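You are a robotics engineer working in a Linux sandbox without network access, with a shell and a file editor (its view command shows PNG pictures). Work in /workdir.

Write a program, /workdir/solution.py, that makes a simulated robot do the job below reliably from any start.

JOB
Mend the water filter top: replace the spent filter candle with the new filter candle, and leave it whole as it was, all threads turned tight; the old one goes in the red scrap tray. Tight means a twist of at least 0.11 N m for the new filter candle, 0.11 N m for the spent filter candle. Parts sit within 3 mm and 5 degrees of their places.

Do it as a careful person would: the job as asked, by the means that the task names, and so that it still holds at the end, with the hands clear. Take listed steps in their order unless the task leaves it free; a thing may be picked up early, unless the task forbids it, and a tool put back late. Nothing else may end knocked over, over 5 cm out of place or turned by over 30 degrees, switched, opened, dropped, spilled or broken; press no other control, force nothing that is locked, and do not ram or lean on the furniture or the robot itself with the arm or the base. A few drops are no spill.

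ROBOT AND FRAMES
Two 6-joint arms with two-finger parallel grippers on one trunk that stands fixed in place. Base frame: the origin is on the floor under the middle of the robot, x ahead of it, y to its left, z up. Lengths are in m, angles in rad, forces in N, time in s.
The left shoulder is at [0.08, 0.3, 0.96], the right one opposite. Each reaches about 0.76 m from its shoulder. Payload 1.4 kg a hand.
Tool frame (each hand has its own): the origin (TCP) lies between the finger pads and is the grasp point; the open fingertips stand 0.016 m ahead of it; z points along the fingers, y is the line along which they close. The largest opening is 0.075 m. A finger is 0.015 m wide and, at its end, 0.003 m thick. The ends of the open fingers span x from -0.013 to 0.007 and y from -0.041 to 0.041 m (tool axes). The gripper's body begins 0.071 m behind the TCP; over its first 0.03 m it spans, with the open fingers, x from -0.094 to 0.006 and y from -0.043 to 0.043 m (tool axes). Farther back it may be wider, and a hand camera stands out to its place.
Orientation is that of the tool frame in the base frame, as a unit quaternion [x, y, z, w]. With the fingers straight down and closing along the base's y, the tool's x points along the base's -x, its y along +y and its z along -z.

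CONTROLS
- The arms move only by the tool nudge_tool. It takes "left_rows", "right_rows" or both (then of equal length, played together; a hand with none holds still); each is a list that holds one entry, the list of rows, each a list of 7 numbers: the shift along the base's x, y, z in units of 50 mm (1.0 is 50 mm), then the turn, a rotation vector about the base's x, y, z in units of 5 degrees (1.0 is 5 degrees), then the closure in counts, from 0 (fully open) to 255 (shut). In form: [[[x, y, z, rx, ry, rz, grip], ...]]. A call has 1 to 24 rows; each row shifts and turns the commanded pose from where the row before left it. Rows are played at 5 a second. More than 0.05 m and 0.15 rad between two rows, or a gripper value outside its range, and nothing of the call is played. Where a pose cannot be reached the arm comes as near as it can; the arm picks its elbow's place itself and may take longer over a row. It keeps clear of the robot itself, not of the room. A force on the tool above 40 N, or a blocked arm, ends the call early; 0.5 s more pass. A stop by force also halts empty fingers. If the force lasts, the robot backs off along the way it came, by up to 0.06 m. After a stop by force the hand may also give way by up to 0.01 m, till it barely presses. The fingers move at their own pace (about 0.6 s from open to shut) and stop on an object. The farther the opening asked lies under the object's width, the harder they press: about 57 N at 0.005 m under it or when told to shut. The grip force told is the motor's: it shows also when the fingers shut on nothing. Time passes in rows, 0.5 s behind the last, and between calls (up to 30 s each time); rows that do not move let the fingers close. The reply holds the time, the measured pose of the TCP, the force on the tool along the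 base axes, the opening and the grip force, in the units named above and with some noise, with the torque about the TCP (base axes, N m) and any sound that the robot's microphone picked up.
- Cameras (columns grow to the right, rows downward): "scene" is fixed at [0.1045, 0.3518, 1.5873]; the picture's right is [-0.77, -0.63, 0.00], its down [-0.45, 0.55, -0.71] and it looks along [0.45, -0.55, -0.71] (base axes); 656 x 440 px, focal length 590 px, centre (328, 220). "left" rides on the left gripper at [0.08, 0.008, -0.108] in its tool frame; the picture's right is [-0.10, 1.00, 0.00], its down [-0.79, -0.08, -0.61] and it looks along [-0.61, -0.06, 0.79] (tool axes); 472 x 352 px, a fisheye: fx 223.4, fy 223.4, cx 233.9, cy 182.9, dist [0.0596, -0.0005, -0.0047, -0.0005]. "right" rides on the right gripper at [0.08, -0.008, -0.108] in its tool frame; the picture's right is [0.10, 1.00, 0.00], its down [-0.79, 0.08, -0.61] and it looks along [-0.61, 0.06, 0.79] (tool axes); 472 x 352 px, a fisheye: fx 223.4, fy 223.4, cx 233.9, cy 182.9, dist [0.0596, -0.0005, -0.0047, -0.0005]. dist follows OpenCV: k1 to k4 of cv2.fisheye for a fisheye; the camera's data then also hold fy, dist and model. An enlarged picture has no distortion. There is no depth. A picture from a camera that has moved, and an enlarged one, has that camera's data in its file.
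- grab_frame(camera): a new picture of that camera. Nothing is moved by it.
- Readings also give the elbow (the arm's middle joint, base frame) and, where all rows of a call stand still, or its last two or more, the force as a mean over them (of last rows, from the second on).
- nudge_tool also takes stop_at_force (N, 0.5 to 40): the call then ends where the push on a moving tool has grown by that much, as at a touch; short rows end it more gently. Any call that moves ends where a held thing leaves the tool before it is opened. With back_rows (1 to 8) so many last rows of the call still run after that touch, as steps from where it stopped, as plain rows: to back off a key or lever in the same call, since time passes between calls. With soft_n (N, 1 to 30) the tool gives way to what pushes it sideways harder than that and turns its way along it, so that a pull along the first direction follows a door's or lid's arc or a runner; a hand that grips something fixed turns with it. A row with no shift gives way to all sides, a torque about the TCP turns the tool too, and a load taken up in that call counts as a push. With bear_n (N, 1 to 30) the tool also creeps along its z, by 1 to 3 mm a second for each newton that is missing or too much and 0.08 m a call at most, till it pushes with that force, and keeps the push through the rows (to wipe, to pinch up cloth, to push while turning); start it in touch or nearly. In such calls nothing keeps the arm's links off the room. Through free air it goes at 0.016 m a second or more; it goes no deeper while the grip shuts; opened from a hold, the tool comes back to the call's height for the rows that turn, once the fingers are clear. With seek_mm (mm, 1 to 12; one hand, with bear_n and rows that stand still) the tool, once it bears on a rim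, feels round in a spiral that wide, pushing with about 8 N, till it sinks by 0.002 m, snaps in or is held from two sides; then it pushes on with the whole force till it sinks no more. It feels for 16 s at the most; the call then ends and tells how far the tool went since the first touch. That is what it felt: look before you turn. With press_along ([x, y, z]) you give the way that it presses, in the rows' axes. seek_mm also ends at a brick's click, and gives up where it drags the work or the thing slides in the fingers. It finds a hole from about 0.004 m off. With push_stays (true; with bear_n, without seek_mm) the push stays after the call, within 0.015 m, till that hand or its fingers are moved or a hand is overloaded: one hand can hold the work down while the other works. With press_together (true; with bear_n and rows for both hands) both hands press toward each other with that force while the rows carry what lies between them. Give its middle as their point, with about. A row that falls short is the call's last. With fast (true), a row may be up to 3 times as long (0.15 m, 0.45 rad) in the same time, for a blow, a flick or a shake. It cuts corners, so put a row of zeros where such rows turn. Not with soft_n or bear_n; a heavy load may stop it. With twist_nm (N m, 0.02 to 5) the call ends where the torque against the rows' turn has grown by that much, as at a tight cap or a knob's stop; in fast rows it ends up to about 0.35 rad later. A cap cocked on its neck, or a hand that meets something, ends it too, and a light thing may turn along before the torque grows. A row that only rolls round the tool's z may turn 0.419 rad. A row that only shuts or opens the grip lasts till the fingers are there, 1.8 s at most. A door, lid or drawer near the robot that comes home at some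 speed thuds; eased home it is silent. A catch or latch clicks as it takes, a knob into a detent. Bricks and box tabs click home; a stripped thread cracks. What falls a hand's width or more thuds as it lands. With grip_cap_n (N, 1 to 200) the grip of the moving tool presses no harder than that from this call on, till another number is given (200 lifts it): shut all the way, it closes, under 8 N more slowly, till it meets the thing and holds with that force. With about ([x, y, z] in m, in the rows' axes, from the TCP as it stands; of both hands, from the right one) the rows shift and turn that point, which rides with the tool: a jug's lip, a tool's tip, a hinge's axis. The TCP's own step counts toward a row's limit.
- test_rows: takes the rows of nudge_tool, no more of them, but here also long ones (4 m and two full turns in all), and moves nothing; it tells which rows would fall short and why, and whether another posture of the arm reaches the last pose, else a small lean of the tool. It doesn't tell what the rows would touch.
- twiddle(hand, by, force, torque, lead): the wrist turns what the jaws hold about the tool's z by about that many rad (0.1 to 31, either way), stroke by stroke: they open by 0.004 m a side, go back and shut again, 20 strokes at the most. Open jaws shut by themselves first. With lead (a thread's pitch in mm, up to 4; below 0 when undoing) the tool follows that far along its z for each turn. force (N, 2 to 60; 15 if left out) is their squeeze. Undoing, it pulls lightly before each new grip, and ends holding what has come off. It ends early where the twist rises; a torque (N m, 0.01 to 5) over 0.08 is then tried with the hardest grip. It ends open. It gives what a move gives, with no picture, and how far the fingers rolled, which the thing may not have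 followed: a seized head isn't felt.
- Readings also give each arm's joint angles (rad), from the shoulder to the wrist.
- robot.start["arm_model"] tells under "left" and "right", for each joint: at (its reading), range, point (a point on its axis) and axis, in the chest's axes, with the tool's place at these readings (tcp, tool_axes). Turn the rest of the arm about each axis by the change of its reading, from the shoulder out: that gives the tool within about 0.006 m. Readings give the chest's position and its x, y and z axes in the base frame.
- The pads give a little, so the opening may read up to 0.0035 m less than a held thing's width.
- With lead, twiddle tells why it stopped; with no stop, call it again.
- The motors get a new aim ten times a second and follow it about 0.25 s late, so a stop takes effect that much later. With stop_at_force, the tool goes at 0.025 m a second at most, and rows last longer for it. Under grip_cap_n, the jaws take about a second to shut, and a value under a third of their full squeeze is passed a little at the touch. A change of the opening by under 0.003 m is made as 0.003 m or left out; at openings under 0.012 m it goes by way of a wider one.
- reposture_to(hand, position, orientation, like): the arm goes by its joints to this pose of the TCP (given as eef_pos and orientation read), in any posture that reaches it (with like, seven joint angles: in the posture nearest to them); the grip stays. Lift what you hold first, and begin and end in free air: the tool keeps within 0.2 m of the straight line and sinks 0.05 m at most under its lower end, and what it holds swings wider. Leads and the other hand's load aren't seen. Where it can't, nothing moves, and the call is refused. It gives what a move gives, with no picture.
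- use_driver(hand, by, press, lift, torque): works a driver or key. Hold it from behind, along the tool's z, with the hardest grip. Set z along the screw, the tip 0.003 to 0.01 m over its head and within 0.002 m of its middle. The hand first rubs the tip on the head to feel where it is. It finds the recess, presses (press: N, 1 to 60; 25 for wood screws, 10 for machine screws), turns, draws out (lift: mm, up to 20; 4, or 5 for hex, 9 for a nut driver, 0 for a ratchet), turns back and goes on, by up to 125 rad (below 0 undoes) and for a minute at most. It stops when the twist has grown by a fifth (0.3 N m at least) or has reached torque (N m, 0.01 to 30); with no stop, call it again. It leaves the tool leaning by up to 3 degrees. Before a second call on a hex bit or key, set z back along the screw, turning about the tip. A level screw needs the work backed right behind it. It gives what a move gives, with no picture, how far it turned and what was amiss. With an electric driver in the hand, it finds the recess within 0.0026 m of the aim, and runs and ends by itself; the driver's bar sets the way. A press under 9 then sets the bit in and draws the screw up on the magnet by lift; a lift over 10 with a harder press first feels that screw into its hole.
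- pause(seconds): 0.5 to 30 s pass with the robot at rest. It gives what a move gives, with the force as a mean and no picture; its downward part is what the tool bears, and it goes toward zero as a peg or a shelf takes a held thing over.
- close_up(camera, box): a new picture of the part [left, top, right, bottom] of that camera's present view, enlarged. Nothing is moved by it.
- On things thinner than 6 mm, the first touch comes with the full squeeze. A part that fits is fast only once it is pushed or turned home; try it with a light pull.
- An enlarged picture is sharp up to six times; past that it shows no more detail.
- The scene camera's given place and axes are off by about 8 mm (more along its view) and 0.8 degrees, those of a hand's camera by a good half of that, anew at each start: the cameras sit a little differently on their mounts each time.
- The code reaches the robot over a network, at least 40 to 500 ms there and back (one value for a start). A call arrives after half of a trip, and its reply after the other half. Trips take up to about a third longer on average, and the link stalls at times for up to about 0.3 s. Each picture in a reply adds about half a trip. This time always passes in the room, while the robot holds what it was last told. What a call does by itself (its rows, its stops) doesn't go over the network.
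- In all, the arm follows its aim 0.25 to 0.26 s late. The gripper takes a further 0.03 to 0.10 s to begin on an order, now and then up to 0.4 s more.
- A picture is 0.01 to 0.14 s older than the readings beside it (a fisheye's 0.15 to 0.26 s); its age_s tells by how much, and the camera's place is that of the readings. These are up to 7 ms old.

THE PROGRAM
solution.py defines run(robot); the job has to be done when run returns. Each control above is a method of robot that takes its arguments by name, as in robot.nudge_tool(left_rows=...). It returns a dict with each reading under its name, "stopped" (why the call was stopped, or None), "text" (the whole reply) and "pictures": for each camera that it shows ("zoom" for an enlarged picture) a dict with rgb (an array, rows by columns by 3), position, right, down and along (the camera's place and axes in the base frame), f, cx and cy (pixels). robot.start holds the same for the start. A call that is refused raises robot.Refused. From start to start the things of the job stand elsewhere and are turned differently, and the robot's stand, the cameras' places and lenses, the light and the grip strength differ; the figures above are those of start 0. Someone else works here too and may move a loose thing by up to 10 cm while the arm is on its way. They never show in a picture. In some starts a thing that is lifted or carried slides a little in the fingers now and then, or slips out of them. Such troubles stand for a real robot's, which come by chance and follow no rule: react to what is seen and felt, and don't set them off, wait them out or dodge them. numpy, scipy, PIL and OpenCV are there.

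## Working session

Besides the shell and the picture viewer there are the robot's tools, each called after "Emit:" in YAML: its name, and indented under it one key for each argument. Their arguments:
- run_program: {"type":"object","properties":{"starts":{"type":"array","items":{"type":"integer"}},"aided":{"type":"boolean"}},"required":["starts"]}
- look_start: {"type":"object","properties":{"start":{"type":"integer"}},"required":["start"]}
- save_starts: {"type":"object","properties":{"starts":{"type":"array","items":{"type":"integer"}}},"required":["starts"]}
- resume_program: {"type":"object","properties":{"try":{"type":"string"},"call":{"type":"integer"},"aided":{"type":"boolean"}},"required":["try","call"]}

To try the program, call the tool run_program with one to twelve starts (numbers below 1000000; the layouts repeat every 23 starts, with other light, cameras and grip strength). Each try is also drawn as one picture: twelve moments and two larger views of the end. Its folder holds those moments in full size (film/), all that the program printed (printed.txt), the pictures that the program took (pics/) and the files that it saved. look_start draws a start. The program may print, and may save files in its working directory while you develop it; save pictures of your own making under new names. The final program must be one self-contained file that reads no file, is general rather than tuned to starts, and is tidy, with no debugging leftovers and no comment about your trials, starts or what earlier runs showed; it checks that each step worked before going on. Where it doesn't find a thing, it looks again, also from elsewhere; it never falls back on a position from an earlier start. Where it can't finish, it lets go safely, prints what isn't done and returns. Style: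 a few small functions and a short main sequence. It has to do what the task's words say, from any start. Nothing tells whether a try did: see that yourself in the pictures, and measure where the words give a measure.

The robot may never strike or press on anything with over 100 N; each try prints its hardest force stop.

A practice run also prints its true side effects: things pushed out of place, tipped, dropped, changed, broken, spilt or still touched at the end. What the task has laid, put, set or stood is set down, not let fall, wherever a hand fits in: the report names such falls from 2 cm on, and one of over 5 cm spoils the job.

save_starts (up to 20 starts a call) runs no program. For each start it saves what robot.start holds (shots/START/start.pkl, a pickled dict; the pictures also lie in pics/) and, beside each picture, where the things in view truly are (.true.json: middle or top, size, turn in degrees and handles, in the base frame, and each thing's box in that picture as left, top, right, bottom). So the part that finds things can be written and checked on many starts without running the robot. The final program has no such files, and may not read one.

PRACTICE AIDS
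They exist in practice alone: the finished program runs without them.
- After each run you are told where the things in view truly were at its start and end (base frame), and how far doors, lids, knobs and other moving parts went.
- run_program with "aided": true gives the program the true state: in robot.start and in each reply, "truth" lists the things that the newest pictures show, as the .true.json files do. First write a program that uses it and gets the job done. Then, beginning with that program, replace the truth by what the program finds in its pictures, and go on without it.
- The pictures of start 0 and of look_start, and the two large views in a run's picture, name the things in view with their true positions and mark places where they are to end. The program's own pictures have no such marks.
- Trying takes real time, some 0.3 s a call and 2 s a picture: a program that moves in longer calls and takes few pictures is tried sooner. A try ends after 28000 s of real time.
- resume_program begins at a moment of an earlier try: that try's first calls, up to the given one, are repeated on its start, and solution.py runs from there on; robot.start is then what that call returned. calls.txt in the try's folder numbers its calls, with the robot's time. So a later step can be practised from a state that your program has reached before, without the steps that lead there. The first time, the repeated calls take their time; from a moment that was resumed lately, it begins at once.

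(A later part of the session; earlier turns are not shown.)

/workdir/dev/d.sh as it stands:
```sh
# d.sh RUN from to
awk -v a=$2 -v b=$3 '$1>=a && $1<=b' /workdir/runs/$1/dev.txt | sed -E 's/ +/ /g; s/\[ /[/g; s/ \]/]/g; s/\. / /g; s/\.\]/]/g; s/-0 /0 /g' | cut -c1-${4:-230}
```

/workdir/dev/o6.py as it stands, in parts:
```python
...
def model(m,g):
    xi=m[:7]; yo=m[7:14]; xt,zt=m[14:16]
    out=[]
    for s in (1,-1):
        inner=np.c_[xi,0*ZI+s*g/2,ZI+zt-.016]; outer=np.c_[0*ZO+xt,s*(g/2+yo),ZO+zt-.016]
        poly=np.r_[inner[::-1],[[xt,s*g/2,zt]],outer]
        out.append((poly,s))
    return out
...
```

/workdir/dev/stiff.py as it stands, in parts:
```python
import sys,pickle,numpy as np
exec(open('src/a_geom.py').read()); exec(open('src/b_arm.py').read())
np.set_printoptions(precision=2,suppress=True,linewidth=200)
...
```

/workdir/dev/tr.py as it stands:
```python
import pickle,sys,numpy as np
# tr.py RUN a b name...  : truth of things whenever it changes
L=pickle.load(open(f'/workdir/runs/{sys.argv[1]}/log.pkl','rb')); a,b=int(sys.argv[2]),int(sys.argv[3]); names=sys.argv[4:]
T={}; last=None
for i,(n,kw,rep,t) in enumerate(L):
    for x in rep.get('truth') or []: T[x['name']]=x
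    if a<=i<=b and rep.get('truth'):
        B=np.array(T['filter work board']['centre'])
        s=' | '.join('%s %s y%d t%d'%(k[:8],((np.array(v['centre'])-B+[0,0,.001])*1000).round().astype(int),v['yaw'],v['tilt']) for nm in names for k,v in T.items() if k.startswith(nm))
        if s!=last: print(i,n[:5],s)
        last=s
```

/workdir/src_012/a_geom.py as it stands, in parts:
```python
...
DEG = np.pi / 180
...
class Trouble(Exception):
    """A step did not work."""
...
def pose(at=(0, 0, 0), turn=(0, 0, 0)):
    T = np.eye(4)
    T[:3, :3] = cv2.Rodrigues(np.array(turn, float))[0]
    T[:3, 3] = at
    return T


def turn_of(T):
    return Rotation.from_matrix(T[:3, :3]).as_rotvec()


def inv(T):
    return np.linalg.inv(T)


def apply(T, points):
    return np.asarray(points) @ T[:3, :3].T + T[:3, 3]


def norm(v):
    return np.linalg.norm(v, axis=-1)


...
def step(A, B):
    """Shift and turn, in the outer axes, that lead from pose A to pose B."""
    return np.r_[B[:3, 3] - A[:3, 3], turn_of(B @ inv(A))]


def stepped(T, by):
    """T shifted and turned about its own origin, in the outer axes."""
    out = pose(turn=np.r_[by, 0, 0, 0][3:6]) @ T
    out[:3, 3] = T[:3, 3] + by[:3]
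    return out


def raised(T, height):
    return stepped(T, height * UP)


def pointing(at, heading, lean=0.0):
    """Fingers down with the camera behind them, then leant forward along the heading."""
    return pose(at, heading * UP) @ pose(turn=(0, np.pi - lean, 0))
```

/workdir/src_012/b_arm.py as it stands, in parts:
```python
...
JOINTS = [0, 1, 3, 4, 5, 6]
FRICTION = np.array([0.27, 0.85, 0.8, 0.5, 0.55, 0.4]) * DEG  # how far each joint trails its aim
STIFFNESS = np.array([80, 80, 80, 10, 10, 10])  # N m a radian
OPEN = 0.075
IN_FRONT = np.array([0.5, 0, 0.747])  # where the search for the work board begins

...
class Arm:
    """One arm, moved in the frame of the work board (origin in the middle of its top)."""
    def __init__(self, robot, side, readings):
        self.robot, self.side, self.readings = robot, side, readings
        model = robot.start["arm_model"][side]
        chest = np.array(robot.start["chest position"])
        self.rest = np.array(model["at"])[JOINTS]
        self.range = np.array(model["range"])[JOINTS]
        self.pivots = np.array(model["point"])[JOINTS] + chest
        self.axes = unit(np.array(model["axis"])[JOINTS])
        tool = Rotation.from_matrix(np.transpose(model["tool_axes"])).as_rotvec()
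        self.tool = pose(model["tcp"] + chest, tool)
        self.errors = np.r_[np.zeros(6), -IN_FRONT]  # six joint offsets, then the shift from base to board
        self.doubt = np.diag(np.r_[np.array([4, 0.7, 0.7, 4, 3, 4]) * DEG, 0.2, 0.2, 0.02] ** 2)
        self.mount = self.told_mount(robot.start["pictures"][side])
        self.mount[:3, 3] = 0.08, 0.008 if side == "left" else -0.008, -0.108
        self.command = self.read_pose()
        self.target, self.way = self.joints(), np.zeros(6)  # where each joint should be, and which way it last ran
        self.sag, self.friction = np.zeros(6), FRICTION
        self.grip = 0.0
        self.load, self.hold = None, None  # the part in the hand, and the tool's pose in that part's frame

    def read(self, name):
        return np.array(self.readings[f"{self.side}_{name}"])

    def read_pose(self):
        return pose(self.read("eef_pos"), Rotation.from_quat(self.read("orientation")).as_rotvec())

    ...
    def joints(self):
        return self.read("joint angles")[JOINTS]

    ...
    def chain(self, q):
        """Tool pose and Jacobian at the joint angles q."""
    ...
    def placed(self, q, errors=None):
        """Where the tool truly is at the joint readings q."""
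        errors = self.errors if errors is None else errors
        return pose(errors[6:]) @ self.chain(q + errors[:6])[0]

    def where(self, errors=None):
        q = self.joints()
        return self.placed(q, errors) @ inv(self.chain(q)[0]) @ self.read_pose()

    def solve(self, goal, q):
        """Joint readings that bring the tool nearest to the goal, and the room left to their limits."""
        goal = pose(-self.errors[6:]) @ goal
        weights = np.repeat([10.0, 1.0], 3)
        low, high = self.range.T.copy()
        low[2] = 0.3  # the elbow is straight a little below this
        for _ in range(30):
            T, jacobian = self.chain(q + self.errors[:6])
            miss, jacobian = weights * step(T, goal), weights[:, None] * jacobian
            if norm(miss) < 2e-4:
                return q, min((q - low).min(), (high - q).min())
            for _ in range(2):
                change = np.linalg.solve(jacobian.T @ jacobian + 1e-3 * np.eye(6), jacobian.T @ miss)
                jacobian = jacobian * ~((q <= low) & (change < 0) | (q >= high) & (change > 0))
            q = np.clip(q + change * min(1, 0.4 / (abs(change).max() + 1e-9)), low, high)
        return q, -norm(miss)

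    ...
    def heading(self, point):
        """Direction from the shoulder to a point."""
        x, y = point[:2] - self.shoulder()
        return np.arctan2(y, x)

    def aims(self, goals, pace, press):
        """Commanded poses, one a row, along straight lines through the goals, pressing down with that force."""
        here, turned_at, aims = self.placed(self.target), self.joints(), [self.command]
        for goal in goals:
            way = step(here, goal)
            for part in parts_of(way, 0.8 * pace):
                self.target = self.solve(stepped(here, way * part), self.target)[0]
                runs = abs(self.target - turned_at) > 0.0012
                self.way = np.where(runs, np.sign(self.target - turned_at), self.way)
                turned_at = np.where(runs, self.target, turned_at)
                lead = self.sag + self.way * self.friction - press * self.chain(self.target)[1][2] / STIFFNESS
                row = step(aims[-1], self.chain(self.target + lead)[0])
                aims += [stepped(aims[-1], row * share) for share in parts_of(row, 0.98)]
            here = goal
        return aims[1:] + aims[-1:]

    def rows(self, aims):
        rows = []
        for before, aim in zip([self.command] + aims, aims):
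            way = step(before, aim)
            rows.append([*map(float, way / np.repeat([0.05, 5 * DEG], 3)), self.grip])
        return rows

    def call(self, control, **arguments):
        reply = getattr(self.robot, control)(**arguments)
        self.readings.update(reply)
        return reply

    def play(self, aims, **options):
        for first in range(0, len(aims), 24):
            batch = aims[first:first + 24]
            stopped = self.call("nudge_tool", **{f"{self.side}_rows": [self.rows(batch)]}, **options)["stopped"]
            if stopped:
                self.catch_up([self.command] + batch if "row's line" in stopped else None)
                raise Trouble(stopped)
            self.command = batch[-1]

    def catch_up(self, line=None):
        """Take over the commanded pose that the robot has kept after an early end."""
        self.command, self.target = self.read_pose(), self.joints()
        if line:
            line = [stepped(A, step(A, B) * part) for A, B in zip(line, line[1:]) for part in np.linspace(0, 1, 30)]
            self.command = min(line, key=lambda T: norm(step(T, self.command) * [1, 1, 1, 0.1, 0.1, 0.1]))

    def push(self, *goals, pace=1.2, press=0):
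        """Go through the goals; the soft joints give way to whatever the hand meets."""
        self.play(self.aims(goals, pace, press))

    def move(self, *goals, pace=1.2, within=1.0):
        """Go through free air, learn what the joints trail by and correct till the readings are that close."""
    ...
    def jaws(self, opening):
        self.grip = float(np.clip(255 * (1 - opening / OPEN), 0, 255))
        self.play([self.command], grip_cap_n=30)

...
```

```bash
cd /workdir; bash dev/d.sh 012_start32 240 440 170 | grep -v "RELAX \[" | sed -E 's/screw_in\.//' | awk '!/twist PUSH/ || NR%3==0'; python3 dev/tr.py 012_start32 240 440 'filter ch' new | awk 'NR%4==0'
```

```text
241 358 hand_over.pick SEE new can 0.66 [-128.9 90 204.7] tilt az-91 el47 T[-121 90 201] y138 t42 
243 361 hand_over.pick GRIP at [-133.9 72.6 220.4] miss [0.8 -0.9 2.3] e [0.1 -0.3 -0.2 0.4 0.4 -0.4] F [0.5 -0.6 1.6] Tz 0.0 g50.2 off [-1.1 0 -2.3]
251 373 follow_chamber.find SEE chamber 0.77 [-3.5 -197.7 59.7] tilt [0.1 -0.3] T[-5 -200 61] y-88 t0 
256 379 start_thread.line_up.hover.travel MOVE short [-2.5 0.7 -2.8] [0.1 0.6 -0.2] room 0.47 at [-6.1 -198.1 166.9] miss [-2.5 0.7 -2.8] e [0 0.1 0.4 0.2 -0.1 0
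258 381 start_thread.line_up.hover.check_hold SEE new can 0.61 [-0.4 -197.9 145.3] tilt [-1.4 0.3] T[0 -197 142] y116 t1 T[-5 -200 61] y-88 t0
258 381 start_thread.line_up SEE chamber 0.63 [-4.6 -200.1 61.9] tilt [1.4 -0.1] T[-5 -200 61] y-88 t0 
261 384 start_thread.line_up.hover.check_hold SEE new can 0.40 [-12 -201 64.8] tilt [-0.2 -0.1] T[-7 -199 60] y116 t3 T[-5 -200 61] y-88 t0
261 384 start_thread.line_up SEE chamber 0.53 [-4.7 -200.7 61.2] tilt [1.5 0.9] T[-5 -200 61] y-88 t0 
266 389 start_thread.lower MOVE short [1.6 0.2 3.3] [-0.1 -0.3 0.1] room 0.67 at [-7.1 -201.4 88] miss [1.6 0.2 3.3] e [0 -0.2 -0.5 0.3 -0.1 -0.1] F [2.7 0.5 -2.
267 390 start_thread.lower PUSH 2 at [-7.4 -201.5 79.4] miss [1.9 0.3 -5] e [0.1 0.7 0 -1 0.1 0.2] F [2.3 1 5.5] Tz 0.04 g50.2
271 397 start_thread.comes_off PUSH at [-7.1 -198.1 80.7] miss [2.9 -0.6 10.7] e [-0.1 -0.5 -1.6 1.5 0 -0] F [-2.7 -0.6 -6.8] Tz 0.01 g50.2
277 408 tighten.regrip GRIP at [-7.5 -200.9 79.6] miss [0.6 0.2 -0.2] e [0.1 -0.4 0.8 -0.8 0.2 0.1] F [1.1 0.1 0.8] Tz -0.07 g50.2 off [-0.2 0 0.2]
284 425 tighten.regrip GRIP at [-8.4 -213.4 79.6] miss [1 -1.3 -0.2] e [-0.1 -0.1 0.1 -0.4 0.2 0.4] F [-1.7 -0.6 0.5] Tz 0.05 g50.4 off [1.3 0 0.2]
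292 442 tighten.regrip GRIP at [-7.3 -196.6 78.9] miss [1.6 0.1 0.5] e [-0.1 -0.1 0.1 -0.4 0 -0] F [-3.5 0.2 -0.8] Tz -0.03 g50.9 off [0 0 -0.5]
294 449 tighten.twist PUSH 5 at [-11.9 -187.9 77.5] miss [6 -0.6 1.4] e [0.1 0 -0.5 -0.8 0.5 0.5] F [-5 -0.8 4.4] Tz 0.07 g50.9
299 459 tighten.regrip GRIP at [-13.4 -195.8 79.1] miss [0.2 0.4 0.3] e [0 0.1 -0.1 0.1 -0.2 -0] F [-0.7 0.9 0.1] Tz -0.04 g50.6 off [-0.4 0 -0.3]
306 476 tighten.regrip GRIP at [-12.8 -177.9 79.5] miss [0.9 1 -0.1] e [0.1 -0.3 0.7 -0.7 -0.2 -0.1] F [-1.2 0.3 1.1] Tz -0.04 g51.4 off [-0.9 0 0.1]
316 495 tighten.regrip.close_on MOVE short [-3.8 0 -3.7] [-0.4 0.8 0] room 0.42 at [-18.8 -175.8 83.1] miss [-3.8 0 -3.7] e [0.1 0.1 0.7 0 0.4 0.1] F [3 0.9 -0.8
317 497 tighten.regrip GRIP at [-20 -174.7 83.6] miss [-2.6 -1.1 -4.2] e [0 0.2 0.6 -0.1 0.4 -0.1] F [0.7 0.6 -0.5] Tz 0.02 g51.6 off [0.9 0 4.2]
320 500 tighten.twist PUSH 5 at [-23.8 -174.7 82.2] miss [0.1 0 1.4] e [0 0.1 -0.4 0.4 0.2 0.8] F [0.9 0.5 4.1] Tz 0.04 g51.4
323 503 tighten.twist PUSH 5 at [-26.9 -173.9 82.1] miss [2.3 -0.5 1.6] e [-0.1 0.1 -0.4 0 0 0.7] F [1.8 0.4 4.1] Tz 0.05 g51.4
326 506 tighten.twist PUSH 5 at [-29.6 -171.8 82] miss [4.3 -2 1.7] e [-0.3 0 -0.3 -0.6 0.2 0.8] F [2.2 1 5.4] Tz 0.09 g51.4
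329 509 tighten.twist PUSH 5 at [-31.4 -169.1 81.9] miss [5.5 -3.8 1.7] e [-0.5 -0.1 -0.1 -1 0.4 0.7] F [1.3 3 4.7] Tz 0.1 g51.4
332 512 tighten.twist PUSH 5 at [-32.4 -165.7 81] miss [6.3 -6.3 2.6] e [-0.6 0 -0.6 -0.5 0.7 0.5] F [-4.1 1.1 5.2] Tz 0.07 g51.4
335 516 tighten.twist PUSH 5 at [-31.3 -163.1 81] miss [5.3 -7.9 2.6] e [-0.6 -0.3 -0.1 -0.7 1.3 0.9] F [-2.4 3.2 5.8] Tz 0.07 g51.4
338 519 tighten.twist PUSH 5 at [-29 -162 81.7] miss [3.4 -8.1 1.9] e [-0.6 -0.1 -0.3 -0.1 1.4 0.7] F [-0.3 2.2 1] Tz 0.08 g51.4
341 522 tighten.twist PUSH 5 at [-26.7 -160.2 80.9] miss [1.7 -9.2 2.7] e [-0.7 -0.3 -0.1 0.3 1.6 0.7] F [-0.3 1.6 6.7] Tz 0.06 g51.4
344 525 tighten.twist PUSH 5 at [-23.7 -158.9 80.9] miss [-0.4 -9.9 2.7] e [-0.7 -0.6 0.4 0.1 1.6 0.3] F [-2.6 1 4.3] Tz 0.06 g51.4
347 528 tighten.twist PUSH 5 at [-21 -160.6 80.8] miss [-2.2 -8 2.8] e [-0.6 -0.4 0.1 0.8 1 0.4] F [-0.6 1.6 4.9] Tz 0.09 g51.4
354 540 tighten.regrip GRIP at [-20.1 -164.9 79.9] miss [1 -0.5 -0.5] e [-0.1 -0.4 0.9 -1.1 0.2 0.2] F [-6.8 -1.2 -0.4] Tz -0.05 g51.8 off [0.6 0 0.5]
356 542 tighten.twist PUSH 5 at [-19.7 -165.8 80] miss [-0.2 1 -0.1] e [0.1 0 0.1 -0.1 0 0.2] F [3.7 -0.5 4.6] Tz 0.02 g51.6
359 545 tighten.twist PUSH 5 at [-17.9 -164.6 79.2] miss [-3 0.1 0.7] e [0.1 -0.3 0.3 0.4 0.2 0.3] F [5.2 -1 4] Tz 0.07 g51.8
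362 548 tighten.twist PUSH 5 at [-18.5 -165.7 78.8] miss [-3.3 1.8 1.1] e [0.3 -0.2 0.2 0.7 0.3 0.2] F [2.1 -1.5 2.3] Tz 0.01 g51.8
365 551 tighten.twist PUSH 5 at [-18.7 -167 79] miss [-3.7 3.9 0.9] e [0.5 -0.2 -0.1 0.9 0.1 0.3] F [3.4 -2.5 4.4] Tz 0.05 g51.8
368 554 tighten.twist PUSH 5 at [-19.9 -167.5 78.9] miss [-2.9 5.4 1.1] e [0.7 -0.2 0 0.7 -0.2 0.3] F [2 -1.9 2.1] Tz 0.01 g51.8
371 558 tighten.twist PUSH 5 at [-19.4 -168.6 78.8] miss [-3.4 7.6 1.2] e [0.8 -0.1 -0.2 1 -0.3 0.7] F [-1.5 -2.4 1.1] Tz 0.06 g51.8
374 561 tighten.twist PUSH 5 at [-21.2 -168.6 78.8] miss [-1.4 8.7 1.1] e [0.9 -0.2 0 0.2 -0.4 0.4] F [-0.6 -3 2.2] Tz 0.06 g51.8
377 564 tighten.twist PUSH 5 at [-24.2 -166.4 78.6] miss [2.2 7.3 1.4] e [0.7 0 -0.3 -0.2 -0.2 0.5] F [-1.8 -1.8 1.4] Tz 0.04 g51.6
380 567 tighten.twist PUSH 5 at [-26 -162.6 78] miss [4.9 4.2 2] e [0.6 -0.6 0.6 -1.6 0.4 0.2] F [-5.3 -2.3 4.7] Tz 0.07 g51.6
383 570 tighten.twist PUSH 5 at [-27.4 -159.3 78.2] miss [7.3 1.2 1.7] e [0.3 -0.3 0.1 -1.7 0.6 0.2] F [-8.1 -1 5.4] Tz 0.02 g51.6
390 583 tighten.regrip GRIP at [-29.9 -166 78.6] miss [0.1 -0.2 0.8] e [-0.1 0.1 -0.4 0.4 0.1 0.3] F [-0.6 -0.3 -0.4] Tz 0.0 g50.9 off [0.2 0 -0.8]
391 584 tighten.twist PUSH 5 at [-30.4 -166.5 77.8] miss [0.2 0.5 0.8] e [0.1 -0.2 0.3 -0.4 0.1 1] F [0.7 -0.5 5.2] Tz 0.06 g50.9
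394 587 tighten.twist PUSH 5 at [-33.9 -164.2 77.3] miss [2.5 -1.5 1.3] e [-0.1 0.1 -0.4 -0.2 0.4 0.3] F [1.2 0.2 4.4] Tz 0.03 g50.9
397 590 tighten.twist PUSH 5 at [-36.3 -163.9 77] miss [3.8 -1.4 1.6] e [-0.1 0 -0.3 -0.6 0.4 0.7] F [1.6 0.9 3.1] Tz 0.04 g50.9
400 593 tighten.twist PUSH 5 at [-38.3 -162.1 76.8] miss [5 -2.2 1.8] e [-0.2 0.2 -0.7 -0.4 0.5 0.4] F [1.3 1.1 4.2] Tz 0.08 g50.9
403 596 tighten.twist PUSH 5 at [-39.6 -159 76.9] miss [5.7 -4.3 1.7] e [-0.4 -0.1 -0.2 -0.9 0.7 0.3] F [0.9 1.9 3.8] Tz 0.09 g50.9
406 599 tighten.twist PUSH 5 at [-39.2 -156.5 76.9] miss [5.2 -5.6 1.7] e [-0.5 0 -0.2 -0.7 0.9 0.2] F [-1.8 2.1 0.3] Tz 0.03 g50.9
409 603 tighten.twist PUSH 5 at [-38.3 -154 76.1] miss [4.5 -6.9 2.5] e [-0.5 -0.2 -0.2 -0.5 1.3 0.1] F [-2.6 1.7 4] Tz 0.02 g50.9
412 606 tighten.twist PUSH 5 at [-36.8 -151.8 76.8] miss [3.6 -8 1.8] e [-0.6 -0.1 -0.1 -0.5 1.4 -0.2] F [-1.2 1.7 0.8] Tz 0.02 g50.9
415 609 tighten.twist PUSH 5 at [-34.6 -149.9 76.1] miss [2.2 -9.1 2.5] e [-0.6 -0.4 0.1 -0.1 1.8 0.3] F [-5.1 1.5 3.7] Tz 0.07 g50.9
418 612 tighten.twist PUSH 5 at [-32 -148.8 76.1] miss [0.7 -9.6 2.5] e [-0.5 -0.4 0.2 0.4 1.9 0.9] F [-3.6 1.1 2.5] Tz 0.18 g50.9
421 615 tighten.twist PUSH 10 at [-30 -149.2 75.8] miss [-0.3 -9.1 2.8] e [-0.5 -0.3 -0.1 0.9 1.7 1.9] F [0.1 0.6 4.7] Tz 0.32 g50.9
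428 625 refit.follow_chamber.find SEE chamber 0.57 [-30.1 -154.8 57.6] tilt [0 0] T[-28 -156 61] y-155 t0 
432 629 refit.take.find SEE candle 0.90 [-144.5 -198.1 44.8] tilt [0.5 -0.4] T[-143 -197 47] y-91 t0 T[-28 -156 61] y-155 t0
437 635 refit.take.pick SEE candle 0.80 [-142 -199.4 45.5] tilt [0.5 -0.8] T[-143 -197 47] y-91 t0 T[-28 -156 61] y-155 t0
247 nudge filter c [  -5 -200   61] y-88 t0 | new filt [ -38 -297  226] y103 t2
253 nudge filter c [  -5 -200   61] y-88 t0 | new filt [   3 -196  144] y116 t1
259 nudge filter c [  -5 -200   61] y-88 t0 | new filt [  -7 -199   61] y116 t3
264 nudge filter c [  -5 -200   61] y-88 t0 | new filt [  -2 -200   67] y115 t4
269 nudge filter c [  -5 -202   61] y-89 t0 | new filt [  -5 -202   54] y26 t0
274 nudge filter c [  -8 -202   61] y-89 t0 | new filt [  -8 -202   54] y27 t0
284 nudge filter c [  -8 -201   61] y-90 t0 | new filt [  -8 -201   53] y-121 t0
292 nudge filter c [  -6 -202   61] y-90 t0 | new filt [  -6 -202   52] y129 t0
296 nudge filter c [ -13 -181   61] y-110 t0 | new filt [ -13 -181   51] y-51 t0
307 nudge filter c [ -21 -161   62] y-127 t1 | new filt [ -21 -161   51] y53 t1
318 nudge filter c [ -20 -161   61] y-127 t0 | new filt [ -20 -161   50] y87 t0
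322 nudge filter c [ -20 -161   61] y-127 t0 | new filt [ -20 -161   50] y63 t0
326 nudge filter c [ -20 -161   61] y-127 t0 | new filt [ -20 -161   50] y39 t0
330 nudge filter c [ -20 -161   61] y-127 t0 | new filt [ -20 -161   50] y16 t0
334 nudge filter c [ -19 -162   61] y-127 t0 | new filt [ -19 -162   50] y-8 t0
338 nudge filter c [ -18 -165   61] y-129 t0 | new filt [ -18 -165   50] y-32 t0
342 nudge filter c [ -18 -166   61] y-130 t0 | new filt [ -18 -166   50] y-56 t0
346 nudge filter c [ -18 -169   61] y-131 t0 | new filt [ -18 -169   49] y-80 t0
356 nudge filter c [ -19 -170   62] y-132 t0 | new filt [ -19 -170   50] y-53 t1
360 nudge filter c [ -19 -170   61] y-132 t0 | new filt [ -19 -170   49] y-77 t0
364 nudge filter c [ -22 -171   61] y-135 t0 | new filt [ -22 -171   49] y-102 t0
368 nudge filter c [ -24 -170   61] y-136 t0 | new filt [ -24 -170   49] y-126 t0
372 nudge filter c [ -26 -169   61] y-137 t0 | new filt [ -26 -169   49] y-150 t0
376 nudge filter c [ -28 -165   61] y-139 t0 | new filt [ -28 -165   49] y-175 t0
380 nudge filter c [ -29 -158   61] y-144 t0 | new filt [ -29 -158   49] y162 t0
384 nudge filter c [ -29 -153   62] y-148 t1 | new filt [ -29 -153   50] y138 t1
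391 nudge filter c [ -29 -153   61] y-148 t0 | new filt [ -29 -153   49] y146 t0
395 nudge filter c [ -29 -153   61] y-148 t0 | new filt [ -29 -153   49] y122 t0
399 nudge filter c [ -29 -153   61] y-148 t0 | new filt [ -29 -153   48] y98 t0
403 nudge filter c [ -29 -153   61] y-148 t0 | new filt [ -29 -153   48] y74 t0
407 nudge filter c [ -28 -154   61] y-148 t0 | new filt [ -28 -154   48] y50 t0
411 nudge filter c [ -28 -155   61] y-148 t0 | new filt [ -28 -155   48] y26 t0
415 nudge filter c [ -28 -156   61] y-149 t0 | new filt [ -28 -156   48] y3 t0
419 nudge filter c [ -28 -156   61] y-149 t0 | new filt [ -28 -156   48] y-21 t0
```

```bash
cd /workdir; cat > dev/slip.py <<'E'
exec(open('/workdir/dev/lib.py').read())
np.set_printoptions(precision=0)
N={'chamber lid':25,'strainer dish':52,'candle cage':21,'spent filter candle':52,'new filter candle':51}
for run in sys.argv[1:]:
    L=pickle.load(open(f'/workdir/runs/{run}/log.pkl','rb')); print('==',run); seg={}; rest={}
    for i,(n,kw,rep,t) in enumerate(L):
        T={x['name']:x for x in rep.get('truth') or []}
        if n=='grab_frame' or not T or 'right_eef_pos' not in rep: continue
        for h in('left','right'):
            H=pose(rep[h+'_eef_pos'],Rotation.from_quat(rep[h+'_orientation']).as_rotvec()); held=None
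            if rep[h+'_grasp_force']>5:
                for k in N:
                    if k in T and abs(rep[h+'_finger_gap']*1000-N[k])<4 and norm(T[k]['centre']-H[:3,3])<.07 and (held is None or norm(T[k]['centre']-H[:3,3])<norm(T[held]['centre']-H[:3,3])): held=k
            if held:
                p=apply(inv(H),np.array(T[held]['centre']))*1000; old=seg.get(h)
                if old and old[0]==held and norm(p-old[1])>4.5: print('  ',i,'t%.0f'%rep['time_s'],h,held,'jump',p-old[1],'tilt',old[2],T[held]['tilt'],'z%.0f'%(T[held]['centre'][2]*1000-747),'moved %.0f'%(norm(H[:3,3]-old[3])*1000),'turn %.0f'%(norm(turn_of(H@inv(old[4])))/DEG))
                seg[h]=(held,p,T[held]['tilt'],H[:3,3],H)
            else: seg[h]=None
        for k,x in T.items():
            if 'centre' not in x: continue
            c=np.array(x['centre']); d=min(norm(c-rep[h+'_eef_pos']) for h in('left','right'))
            if k in rest and norm(c-rest[k][0])>.012 and d>.13 and rest[k][1]>.13: print('  ',i,'t%.0f'%rep['time_s'],'MOVED',k,(c-rest[k][0])*1000,'hand %.0f'%(d*1000))
            rest[k]=(c,d)
E
python3 dev/slip.py 012_start{23..34} 011_start{0,3,7} | cut -c1-150 | head -150
```

```text
== 012_start23
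   39 t51 right chamber lid jump [-3. -8.  4.] tilt 0 2 z23 moved 373 turn 44
   62 t77 right strainer dish jump [-1. -6.  1.] tilt 0 1 z25 moved 207 turn 21
   123 t153 right spent filter candle jump [ 4. -2. -2.] tilt 0 0 z49 moved 10 turn 179
   130 t170 right spent filter candle jump [ 6. -1. -2.] tilt 0 0 z50 moved 11 turn 179
   138 t187 right spent filter candle jump [ 6. -2. -2.] tilt 0 0 z51 moved 9 turn 179
   144 t203 right spent filter candle jump [ 7. -1. -2.] tilt 0 0 z52 moved 9 turn 180
   151 t219 right spent filter candle jump [ 7. -0. -2.] tilt 0 0 z53 moved 11 turn 180
   159 t236 right spent filter candle jump [ 5. -1. -2.] tilt 0 1 z54 moved 10 turn 180
   167 t254 right spent filter candle jump [ 5. -1. -1.] tilt 0 2 z54 moved 6 turn 180
   208 t309 MOVED scrap tray [20. 72.  0.] hand 207
== 012_start24
   37 t48 right chamber lid jump [-3.  8.  1.] tilt 0 1 z30 moved 384 turn 53
   65 t80 right strainer dish jump [-4.  4.  0.] tilt 0 1 z23 moved 218 turn 21
   118 t140 right spent filter candle jump [ 1.  3. -4.] tilt 0 0 z48 moved 6 turn 91
   127 t158 right spent filter candle jump [ 8.  3. -3.] tilt 0 0 z49 moved 11 turn 180
   137 t177 right spent filter candle jump [10.  3. -7.] tilt 0 0 z50 moved 11 turn 179
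   145 t195 right spent filter candle jump [10.  3. -4.] tilt 0 0 z51 moved 15 turn 180
   151 t210 right spent filter candle jump [ 8.  4. -4.] tilt 0 0 z52 moved 6 turn 180
   158 t226 right spent filter candle jump [10.  3. -4.] tilt 0 0 z53 moved 12 turn 179
   162 t232 right spent filter candle jump [ 1. -6.  1.] tilt 3 5 z60 moved 16 turn 89
== 012_start25
   61 t72 right chamber lid jump [-5.  8.  1.] tilt 0 5 z20 moved 398 turn 52
   94 t108 right strainer dish jump [-3.  2. -2.] tilt 0 1 z10 moved 225 turn 22
   160 t179 right spent filter candle jump [-1.  3. -3.] tilt 0 0 z48 moved 5 turn 90
   174 t211 right spent filter candle jump [ 3.  4. -2.] tilt 0 1 z52 moved 7 turn 180
   185 t231 right spent filter candle jump [ 4.  3. -3.] tilt 0 1 z53 moved 11 turn 180
   196 t250 right spent filter candle jump [ 3.  3. -3.] tilt 0 0 z53 moved 8 turn 180
   205 t268 right spent filter candle jump [ 4.  3. -2.] tilt 0 1 z54 moved 11 turn 180
   214 t286 right spent filter candle jump [ 4.  3. -3.] tilt 0 0 z54 moved 5 turn 180
== 012_start26
   38 t59 right chamber lid jump [-1. -4.  4.] tilt 0 1 z23 moved 381 turn 43
   222 t366 left new filter candle jump [11. -1.  0.] tilt 95 43 z195 moved 164 turn 76
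   246 t401 right new filter candle jump [-2. -3.  2.] tilt 41 3 z217 moved 414 turn 52
   392 t640 right strainer dish jump [ 1.  4. -2.] tilt 1 1 z141 moved 201 turn 21
== 012_start27
   38 t56 right chamber lid jump [-2. -5.  6.] tilt 0 2 z24 moved 375 turn 42
   139 t224 right spent filter candle jump [ 3. -3. -2.] tilt 0 1 z53 moved 11 turn 179
   155 t261 right spent filter candle jump [ 5. -3. -2.] tilt 0 2 z55 moved 19 turn 179
   175 t303 right spent filter candle jump [ 2. -3. -3.] tilt 1 0 z54 moved 22 turn 178
   192 t337 right spent filter candle jump [-3.  2. -5.] tilt 2 20 z70 moved 157 turn 24
   230 t396 left new filter candle jump [ 4. -2. -5.] tilt 94 43 z194 moved 240 turn 68
   252 t429 right new filter candle jump [-3. -9.  3.] tilt 41 4 z211 moved 430 turn 53
   257 t435 right new filter candle jump [ 2.  4. -2.] tilt 5 1 z152 moved 144 turn 15
   368 t606 right new filter candle jump [-5.  1. -1.] tilt 0 0 z52 moved 6 turn 180
   376 t625 right new filter candle jump [ -7.   7. -11.] tilt 0 0 z51 moved 16 turn 180
   377 t626 right new filter candle jump [  4. -10.  11.] tilt 0 0 z51 moved 14 turn 3
   387 t648 right new filter candle jump [-12.  15. -25.] tilt 0 0 z50 moved 33 turn 179
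   388 t649 right new filter candle jump [  9. -24.  28.] tilt 0 0 z50 moved 36 turn 8
   398 t671 right new filter candle jump [-10.  10. -19.] tilt 1 0 z49 moved 26 turn 179
   399 t672 right new filter candle jump [  5. -15.  18.] tilt 0 0 z49 moved 23 turn 5
   413 t694 right new filter candle jump [12. 15. 13.] tilt 0 0 z49 moved 22 turn 8
   414 t696 right new filter candle jump [-15. -19. -16.] tilt 0 0 z49 moved 27 turn 8
   432 t717 right new filter candle jump [-4.  4. -5.] tilt 0 0 z48 moved 6 turn 7
   433 t718 right new filter candle jump [ 5. -5.  5.] tilt 0 0 z48 moved 9 turn 6
   435 t721 right new filter candle jump [ 4. -3. 10.] tilt 0 0 z48 moved 10 turn 7
   436 t722 right new filter candle jump [-14.  21. -30.] tilt 0 0 z48 moved 36 turn 8
   437 t724 right new filter candle jump [ 3. -4.  0.] tilt 0 0 z49 moved 5 turn 6
   438 t725 right new filter candle jump [  7. -18.  18.] tilt 0 0 z48 moved 24 turn 8
   449 t742 right new filter candle jump [-1. -4. -3.] tilt 0 0 z49 moved 5 turn 6
   450 t744 right new filter candle jump [ -8. -10. -13.] tilt 0 0 z48 moved 16 turn 6
   451 t745 right new filter candle jump [ 9. 16. 14.] tilt 0 0 z48 moved 23 turn 8
   452 t746 right new filter candle jump [-3. -5. -4.] tilt 0 0 z48 moved 7 turn 6
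   487 t792 right candle cage jump [-23.  -3. -17.] tilt 0 7 z208 moved 212 turn 4
   488 t793 right candle cage jump [16.  2. 11.] tilt 7 6 z171 moved 26 turn 1
   489 t794 right candle cage jump [14. -1. 10.] tilt 6 0 z151 moved 16 turn 4
   494 t800 right candle cage jump [10.  0. 10.] tilt 1 9 z113 moved 26 turn 4
   495 t802 right candle cage jump [-18.   0.  -9.] tilt 9 8 z113 moved 18 turn 4
   537 t857 right candle cage jump [10.  2.  8.] tilt 4 5 z201 moved 65 turn 3
   538 t858 right candle cage jump [-8. -1. -7.] tilt 5 10 z218 moved 10 turn 3
   539 t860 right candle cage jump [-4. -0. -3.] tilt 10 13 z239 moved 16 turn 3
   550 t872 right candle cage jump [-14.  -1. -13.] tilt 6 12 z236 moved 52 turn 3
== 012_start28
   44 t75 right chamber lid jump [ 0. -4.  4.] tilt 0 2 z27 moved 374 turn 48
   166 t316 right spent filter candle jump [-0.  5.  2.] tilt 1 0 z177 moved 259 turn 32
   208 t390 left new filter candle jump [-3.  5.  6.] tilt 96 42 z205 moved 255 turn 126
   230 t428 right new filter candle jump [-2. -6. -0.] tilt 41 3 z221 moved 370 turn 50
   279 t535 right new filter candle jump [ 4.  3. -1.] tilt 0 0 z50 moved 9 turn 179
   370 t686 right strainer dish jump [ 1. -6.  1.] tilt 0 1 z235 moved 258 turn 2
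   514 t901 right strainer dish jump [ 0.  5. -1.] tilt 0 1 z138 moved 199 turn 22
   616 t1053 right chamber lid jump [-1.  5. -2.] tilt 1 1 z167 moved 192 turn 23
== 012_start29
   57 t84 MOVED chamber lid [-144.    9. -134.] hand 1032
== 012_start30
   36 t50 right chamber lid jump [12. 24.  3.] tilt 0 1 z20 moved 411 turn 68
   60 t79 right strainer dish jump [ 0. 13. -0.] tilt 0 0 z24 moved 224 turn 35
   85 t110 right candle cage jump [  5. -11.  -1.] tilt 0 1 z78 moved 153 turn 25
   111 t141 right spent filter candle jump [-2.  3. -3.] tilt 0 0 z48 moved 7 turn 89
   117 t157 right spent filter candle jump [ 6. 10. -3.] tilt 0 0 z49 moved 9 turn 180
   124 t174 right spent filter candle jump [ 7.  8. -3.] tilt 0 0 z50 moved 8 turn 179
   132 t192 right spent filter candle jump [ 8.  8. -3.] tilt 0 0 z51 moved 13 turn 179
   142 t212 right spent filter candle jump [ 6.  7. -2.] tilt 0 0 z52 moved 8 turn 179
   149 t228 right spent filter candle jump [ 8.  9. -3.] tilt 0 0 z53 moved 11 turn 179
   157 t246 right spent filter candle jump [ 6.  7. -2.] tilt 0 2 z54 moved 9 turn 180
   160 t252 right spent filter candle jump [ 4. -7.  2.] tilt 1 2 z79 moved 18 turn 89
   161 t254 right spent filter candle jump [ 4. -7. -2.] tilt 2 1 z176 moved 221 turn 20
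   165 t259 right spent filter candle jump [ 7. -3.  2.] tilt 1 19 z70 moved 146 turn 25
   165 t259 MOVED mango kulfi mould [ 0. 80.  0.] hand 396
   197 t307 MOVED mango kulfi mould [  0. -80.   0.] hand 368
   226 t344 MOVED mango kulfi mould [ 0. 80.  0.] hand 456
   227 t347 right new filter candle jump [ 2. 24.  2.] tilt 41 11 z221 moved 327 turn 56
   232 t353 right new filter candle jump [-0. -7. -1.] tilt 11 11 z132 moved 135 turn 18
   246 t370 right new filter candle jump [-12.  -2.  -5.] tilt 11 12 z55 moved 16 turn 89
   249 t375 right new filter candle jump [ 8.  4. -0.] tilt 12 11 z143 moved 78 turn 89
   262 t395 MOVED mango kulfi mould [  0. -80.   0.] hand 449
   270 t412 MOVED mango kulfi mould [ 0. 80.  0.] hand 445
   282 t432 MOVED mango kulfi mould [  0. -80.   0.] hand 445
   290 t448 MOVED mango kulfi mould [ 0. 80.  0.] hand 450
== 012_start31
   42 t57 right chamber lid jump [7. 3. 2.] tilt 0 1 z23 moved 388 turn 47
   69 t90 right strainer dish jump [2. 5. 0.] tilt 0 1 z24 moved 217 turn 26
   128 t179 right spent filter candle jump [-4.  3.  0.] tilt 0 1 z52 moved 10 turn 179
   135 t196 right spent filter candle jump [-4.  3.  1.] tilt 0 0 z52 moved 8 turn 179
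   206 t318 left new filter candle jump [-7. -2. -1.] tilt 95 97 z70 moved 92 turn 17
   227 t350 left new filter candle jump [25.  0. -5.] tilt 95 42 z201 moved 210 turn 160
== 012_start32
   118 t156 right spent filter candle jump [ 4.  2. -3.] tilt 0 0 z49 moved 7 turn 179
   125 t172 right spent filter candle jump [ 5.  1. -2.] tilt 0 0 z50 moved 13 turn 179
   145 t213 right spent filter candle jump [ 5.  2. -2.] tilt 0 0 z52 moved 14 turn 179
   210 t315 left new filter candle jump [-4. -4. -1.] tilt 94 97 z74 moved 46 turn 90
   229 t345 left new filter candle jump [13.  3.  2.] tilt 95 45 z186 moved 254 turn 162
   247 t370 right new filter candle jump [-0.  5.  1.] tilt 42 2 z226 moved 386 turn 51
   278 t414 right new filter candle jump [-5. -1. -0.] tilt 0 0 z53 moved 7 turn 180
   293 t448 right new filter candle jump [-5. -1. -0.] tilt 0 1 z52 moved 13 turn 179
   481 t686 right strainer dish jump [ 0. -5.  0.] tilt 0 1 z239 moved 253 turn 6
   665 t892 right chamber lid jump [-0. -6. -1.] tilt 0 1 z244 moved 325 turn 29
   794 t1035 right chamber lid jump [0. 5. 1.] tilt 2 1 z26 moved 426 turn 51
   822 t1070 right chamber lid jump [-2. -5. -1.] tilt 0 1 z249 moved 328 turn 29
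   955 t1217 right chamber lid jump [1. 5. 0.] tilt 1 1 z27 moved 425 turn 51
   987 t1256 right chamber lid jump [-1. -4. -1.] tilt 0 1 z249 moved 327 turn 29
== 012_start33
   39 t54 right chamber lid jump [-1. -4.  2.] tilt 0 1 z26 moved 376 turn 51
   122 t166 right spent filter candle jump [ 4. -3. -1.] tilt 0 0 z49 moved 14 turn 180
   130 t184 right spent filter candle jump [ 4. -1. -3.] tilt 0 0 z51 moved 4 turn 180
   140 t204 right spent filter candle jump [ 5. -2. -2.] tilt 0 0 z52 moved 14 turn 179
   153 t238 right spent filter candle jump [ 5. -2. -2.] tilt 0 0 z53 moved 13 turn 179
   208 t330 left new filter candle jump [14.  4. -2.] tilt 95 44 z192 moved 237 turn 165
   235 t365 right new filter candle jump [-2. -4. -1.] tilt 42 9 z220 moved 325 turn 49
   252 t386 right new filter candle jump [-3.  3.  1.] tilt 8 6 z54 moved 13 turn 90
   269 t409 right new filter candle jump [-3.  3.  1.] tilt 6 5 z57 moved 13 turn 91
   316 t502 right new filter candle jump [-5.  2.  1.] tilt 0 0 z50 moved 6 turn 180
== 012_start34
   201 t351 left new filter candle jump [14.  4. -3.] tilt 95 44 z191 moved 260 turn 172
   239 t405 right new filter candle jump [ 2.  5. -4.] tilt 41 4 z226 moved 374 turn 52
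   423 t697 right chamber lid jump [-3. -3. -2.] tilt 4 2 z241 moved 293 turn 29
== 011_start0
   40 t47 right chamber lid jump [-3. -6.  4.] tilt 0 1 z25 moved 377 turn 44
   63 t73 right strainer dish jump [ 1. -5.  7.] tilt 0 0 z10 moved 214 turn 22
   133 t172 right spent filter candle jump [ 4. -1. -2.] tilt 0 0 z52 moved 10 turn 180
   142 t189 right spent filter candle jump [ 4. -1. -2.] tilt 0 0 z53 moved 12 turn 180
```

```bash
cd /workdir; python3 - <<'E'
exec(open('/workdir/dev/lib.py').read())
np.set_printoptions(precision=1)
L=pickle.load(open('/workdir/runs/012_start30/log.pkl','rb'))
for i in range(223,256):
    n,kw,rep,t=L[i]; T={x['name']:x for x in rep.get('truth') or []}
    if 'right_eef_pos' in rep and 'new filter candle' in T:
        H=pose(rep['right_eef_pos'],Rotation.from_quat(rep['right_orientation']).as_rotvec()); x=T['new filter candle']
        print(i,n[:5],rep['time_s'],apply(inv(H),np.array(x['centre']))*1000,x['tilt'],rep['right_finger_gap'],rep['right_grasp_force'],'z',x['centre'][2])
print(L[253][2]['text'][-700:]); print(np.round(L[253][1]['right_rows'][0],2))
E
grep -i "slip\|slid\|dropp\|fell" runs/012_start30/*.txt | head -5
```

```text
223 nudge 337.7 [  2.3 -19.9  34.8] 41 0.051 27.0 z 0.954
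224 nudge 338.7 [  2.2 -19.5  34.9] 41 0.051 27.7 z 0.953
225 nudge 340.2 [  2.  -19.5  34.8] 41 0.051 26.0 z 0.953
226 nudge 344.3 [  2.2 -19.5  34.7] 41 0.051 27.2 z 0.953
227 nudge 347.2 [ 4.3  4.2 36.3] 11 0.051 27.6 z 0.968
228 nudge 348.3 [ 5.1  5.1 36.9] 11 0.051 27.4 z 0.965
229 nudge 349.4 [ 5.   3.1 37.4] 11 0.051 27.2 z 0.964
230 pause 350.6 [ 4.9  3.  37.4] 11 0.051 27.2 z 0.964
232 nudge 352.6 [ 4.8 -3.8 36.5] 11 0.051 27.3 z 0.879
233 pause 353.7 [ 4.6 -3.7 36.5] 11 0.051 27.1 z 0.879
235 nudge 355.6 [ 4.5 -4.4 36.4] 10 0.051 27.2 z 0.81
236 nudge 356.7 [ 4.2 -2.  36.9] 10 0.051 26.8 z 0.805
237 nudge 357.8 [ 4.4 -2.2 37.8] 10 0.051 27.3 z 0.809
238 pause 358.9 [ 4.6 -2.2 37.9] 10 0.051 26.8 z 0.809
240 nudge 360.4 [ 4.9 -2.7 37.2] 9 0.051 27.3 z 0.813
241 nudge 361.5 [ 5.2 -2.5 37.8] 9 0.051 27.1 z 0.814
242 nudge 362.6 [ 3.9 -2.6 36.4] 11 0.051 26.8 z 0.811
243 nudge 363.6 [ 5.2 -3.  37.3] 10 0.051 26.9 z 0.813
244 nudge 364.9 [ 3.8 -2.6 35.5] 11 0.0507 27.1 z 0.803
245 nudge 366.0 [ 4.9 -1.6 36.5] 11 0.0507 26.8 z 0.803
246 nudge 369.5 [-7.1 -3.2 32. ] 12 0.0507 26.2 z 0.802
247 nudge 370.6 [-5.9 -4.2 32.5] 12 0.0507 26.0 z 0.802
248 nudge 371.7 [-5.3 -4.9 33.4] 12 0.0507 25.8 z 0.814
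249 nudge 375.4 [ 2.3 -1.4 33.1] 11 0.0507 27.6 z 0.89
250 nudge 376.4 [ 2.6 -3.1 32.2] 12 0.0507 27.7 z 0.887
251 pause 377.6 [ 2.6 -3.1 32.1] 12 0.0507 27.9 z 0.887
253 nudge 381.4 [-32.1  -5.9  62.1] 54 0.0 43.0 z 0.794
254 nudge 382.4 [-32.   -6.2  62.1] 54 0.0129 0.1 z 0.794
255 nudge 383.7 [ -8.2  -6.6 107.4] 54 0.0129 0.0 z 0.794
ft_grasp_force: 0.0
left_joint angles: [0.021, -0.19, 0.0, 2.105, 1.068, 1.548, 0.045]
left_elbow: [0.03, 0.3009, 1.219]
right_eef_pos: [0.3812, -0.257, 0.8388]
right_orientation: [-0.081, 0.977, 0.025, 0.197]
right_contact_force: [-1.5, 0.8, -0.2]
right_torque: [0.0, -0.03, -0.01]
right_finger_gap: 0.0
right_grasp_force: 43.0
right_joint angles: [0.12, 0.166, 0.0, 2.248, 0.33, 1.534, -0.038]
right_elbow: [0.123, -0.2919, 1.22]
right joints allow a turn about the tool's z of: [2.094, -2.094]
chest position: [0.0001, 0.0, 0.96]
chest axes: [[1.0, 0.0, 0.0], [0.0, 1.0, 0.0], [0.0, 0.0, 1.0]]
stopped in row 4 (right hand): the held thing left the tool; the commanded pose is now the measured one
[[  0.   -0.1   0.2   0.2  -0.5  -0.  255. ]
 [ -0.   -0.   -0.9  -0.    0.3   0.  255. ]
 [ -0.   -0.   -0.8   0.   -0.   -0.  255. ]
 [  0.    0.    0.    0.    0.   -0.  255. ]]
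```

```bash
cd /workdir; python3 - <<'E'
import re
s=open('src/b_arm.py').read()
s=s.replace('''        self.range = np.array(model["range"])[JOINTS]
''','''        self.low, self.high = np.array(model["range"])[JOINTS].T + [[2 * MARGIN], [-2 * MARGIN]]
        self.low[2] = 0.42  # the elbow is straight at about 0.15
''')
s=s.replace('''        low, high = self.range.T.copy()
        low[2] = 0.3  # the elbow is straight a little below this
''','''        low, high = self.low, self.high
''')
s=s.replace('''OPEN = 0.075
''','''MARGIN = 0.025  # aims keep this far from the joints' limits, and targets twice as far
OPEN = 0.075
''')
s=s.replace('''                row = step(aims[-1], self.chain(self.target + lead)[0])
''','''                row = step(aims[-1], self.chain(np.clip(self.target + lead, self.low - MARGIN, self.high + MARGIN))[0])
''')
s=s.replace('''            stopped = self.call("nudge_tool", **{f"{self.side}_rows": [self.rows(batch)]}, **options)["stopped"]
            if stopped:
                self.catch_up([self.command] + batch if "row's line" in stopped else None)
                raise Trouble(stopped)
''','''            reply = self.call("nudge_tool", **{f"{self.side}_rows": [self.rows(batch)]}, **options)
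            if reply["stopped"] or "out of reach" in reply["text"]:
                self.command, self.target = self.read_pose(), self.joints()
                raise Trouble(reply["stopped"] or "a pose is out of reach")
''')
a=s.index('    def catch_up'); b=s.index('    def push')
s=s[:a]+s[b:]
open('src/b_arm.py','w').write(s)
E
grep -h "row's line" runs/*/dev.txt runs/*/printed.txt | head -3
cat src/a_geom.py src/b_arm.py > solution.py; cat >> solution.py <<'E'
import pickle
def run(robot):
    rd=dict(robot.start); a=Arm(robot,'right',rd); out=[]; rng=np.random.default_rng(1)
    def trimmed(goal):
        q=a.joints(); w=np.repeat([1,.05],3); J=w[:,None]*a.chain(q)[1]; J[:,2]=0
        return a.placed(q+np.linalg.lstsq(J,w*step(a.where(),goal),rcond=None)[0])
    for trial in range(30):
        S=trial%3
        if S==0: p=np.array([rng.uniform(-.08,.05),rng.uniform(-.4,-.2),.19]); lean=rng.uniform(20,30)
        goal=pointing(p,a.heading(p),lean*DEG)
        a.move(stepped(goal,[-.02,.03*rng.choice([-1,1]),.05])); a.move(raised(goal,.03)); errs=[]; g=goal
        for k in range(4):
            if S==2 and k: a.way[2]=0
            a.push(g,pace=.5); short=a.target-a.joints()
            a.sag=np.clip(a.sag+(.6,.6,.4)[S]*short,-3*DEG,3*DEG); a.friction=np.clip(a.friction+(.25,.25,.2)[S]*short*a.way,FRICTION/2,FRICTION*2.5)
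            errs.append(step(a.where(),goal))
            if S: g=trimmed(goal)
        a.jaws(.05 if trial%2 else .06); errs.append(step(a.where(),goal))
        out.append((S,np.array(errs),a.sag.copy(),a.friction.copy()))
    pickle.dump(out,open('exp.pkl','wb'))
E
```

```text
down 14.8 [ 0.4904 -0.681   0.8221] [ 0.39 -0.11 -0.91] F [2.1, -1.6, 0.9] gap 0.0 40.3 stopped in row 1 (right hand): the force on the tool changed by as much as was asked; the commanded pose now lies on the row's line, as far along as the tool got
```

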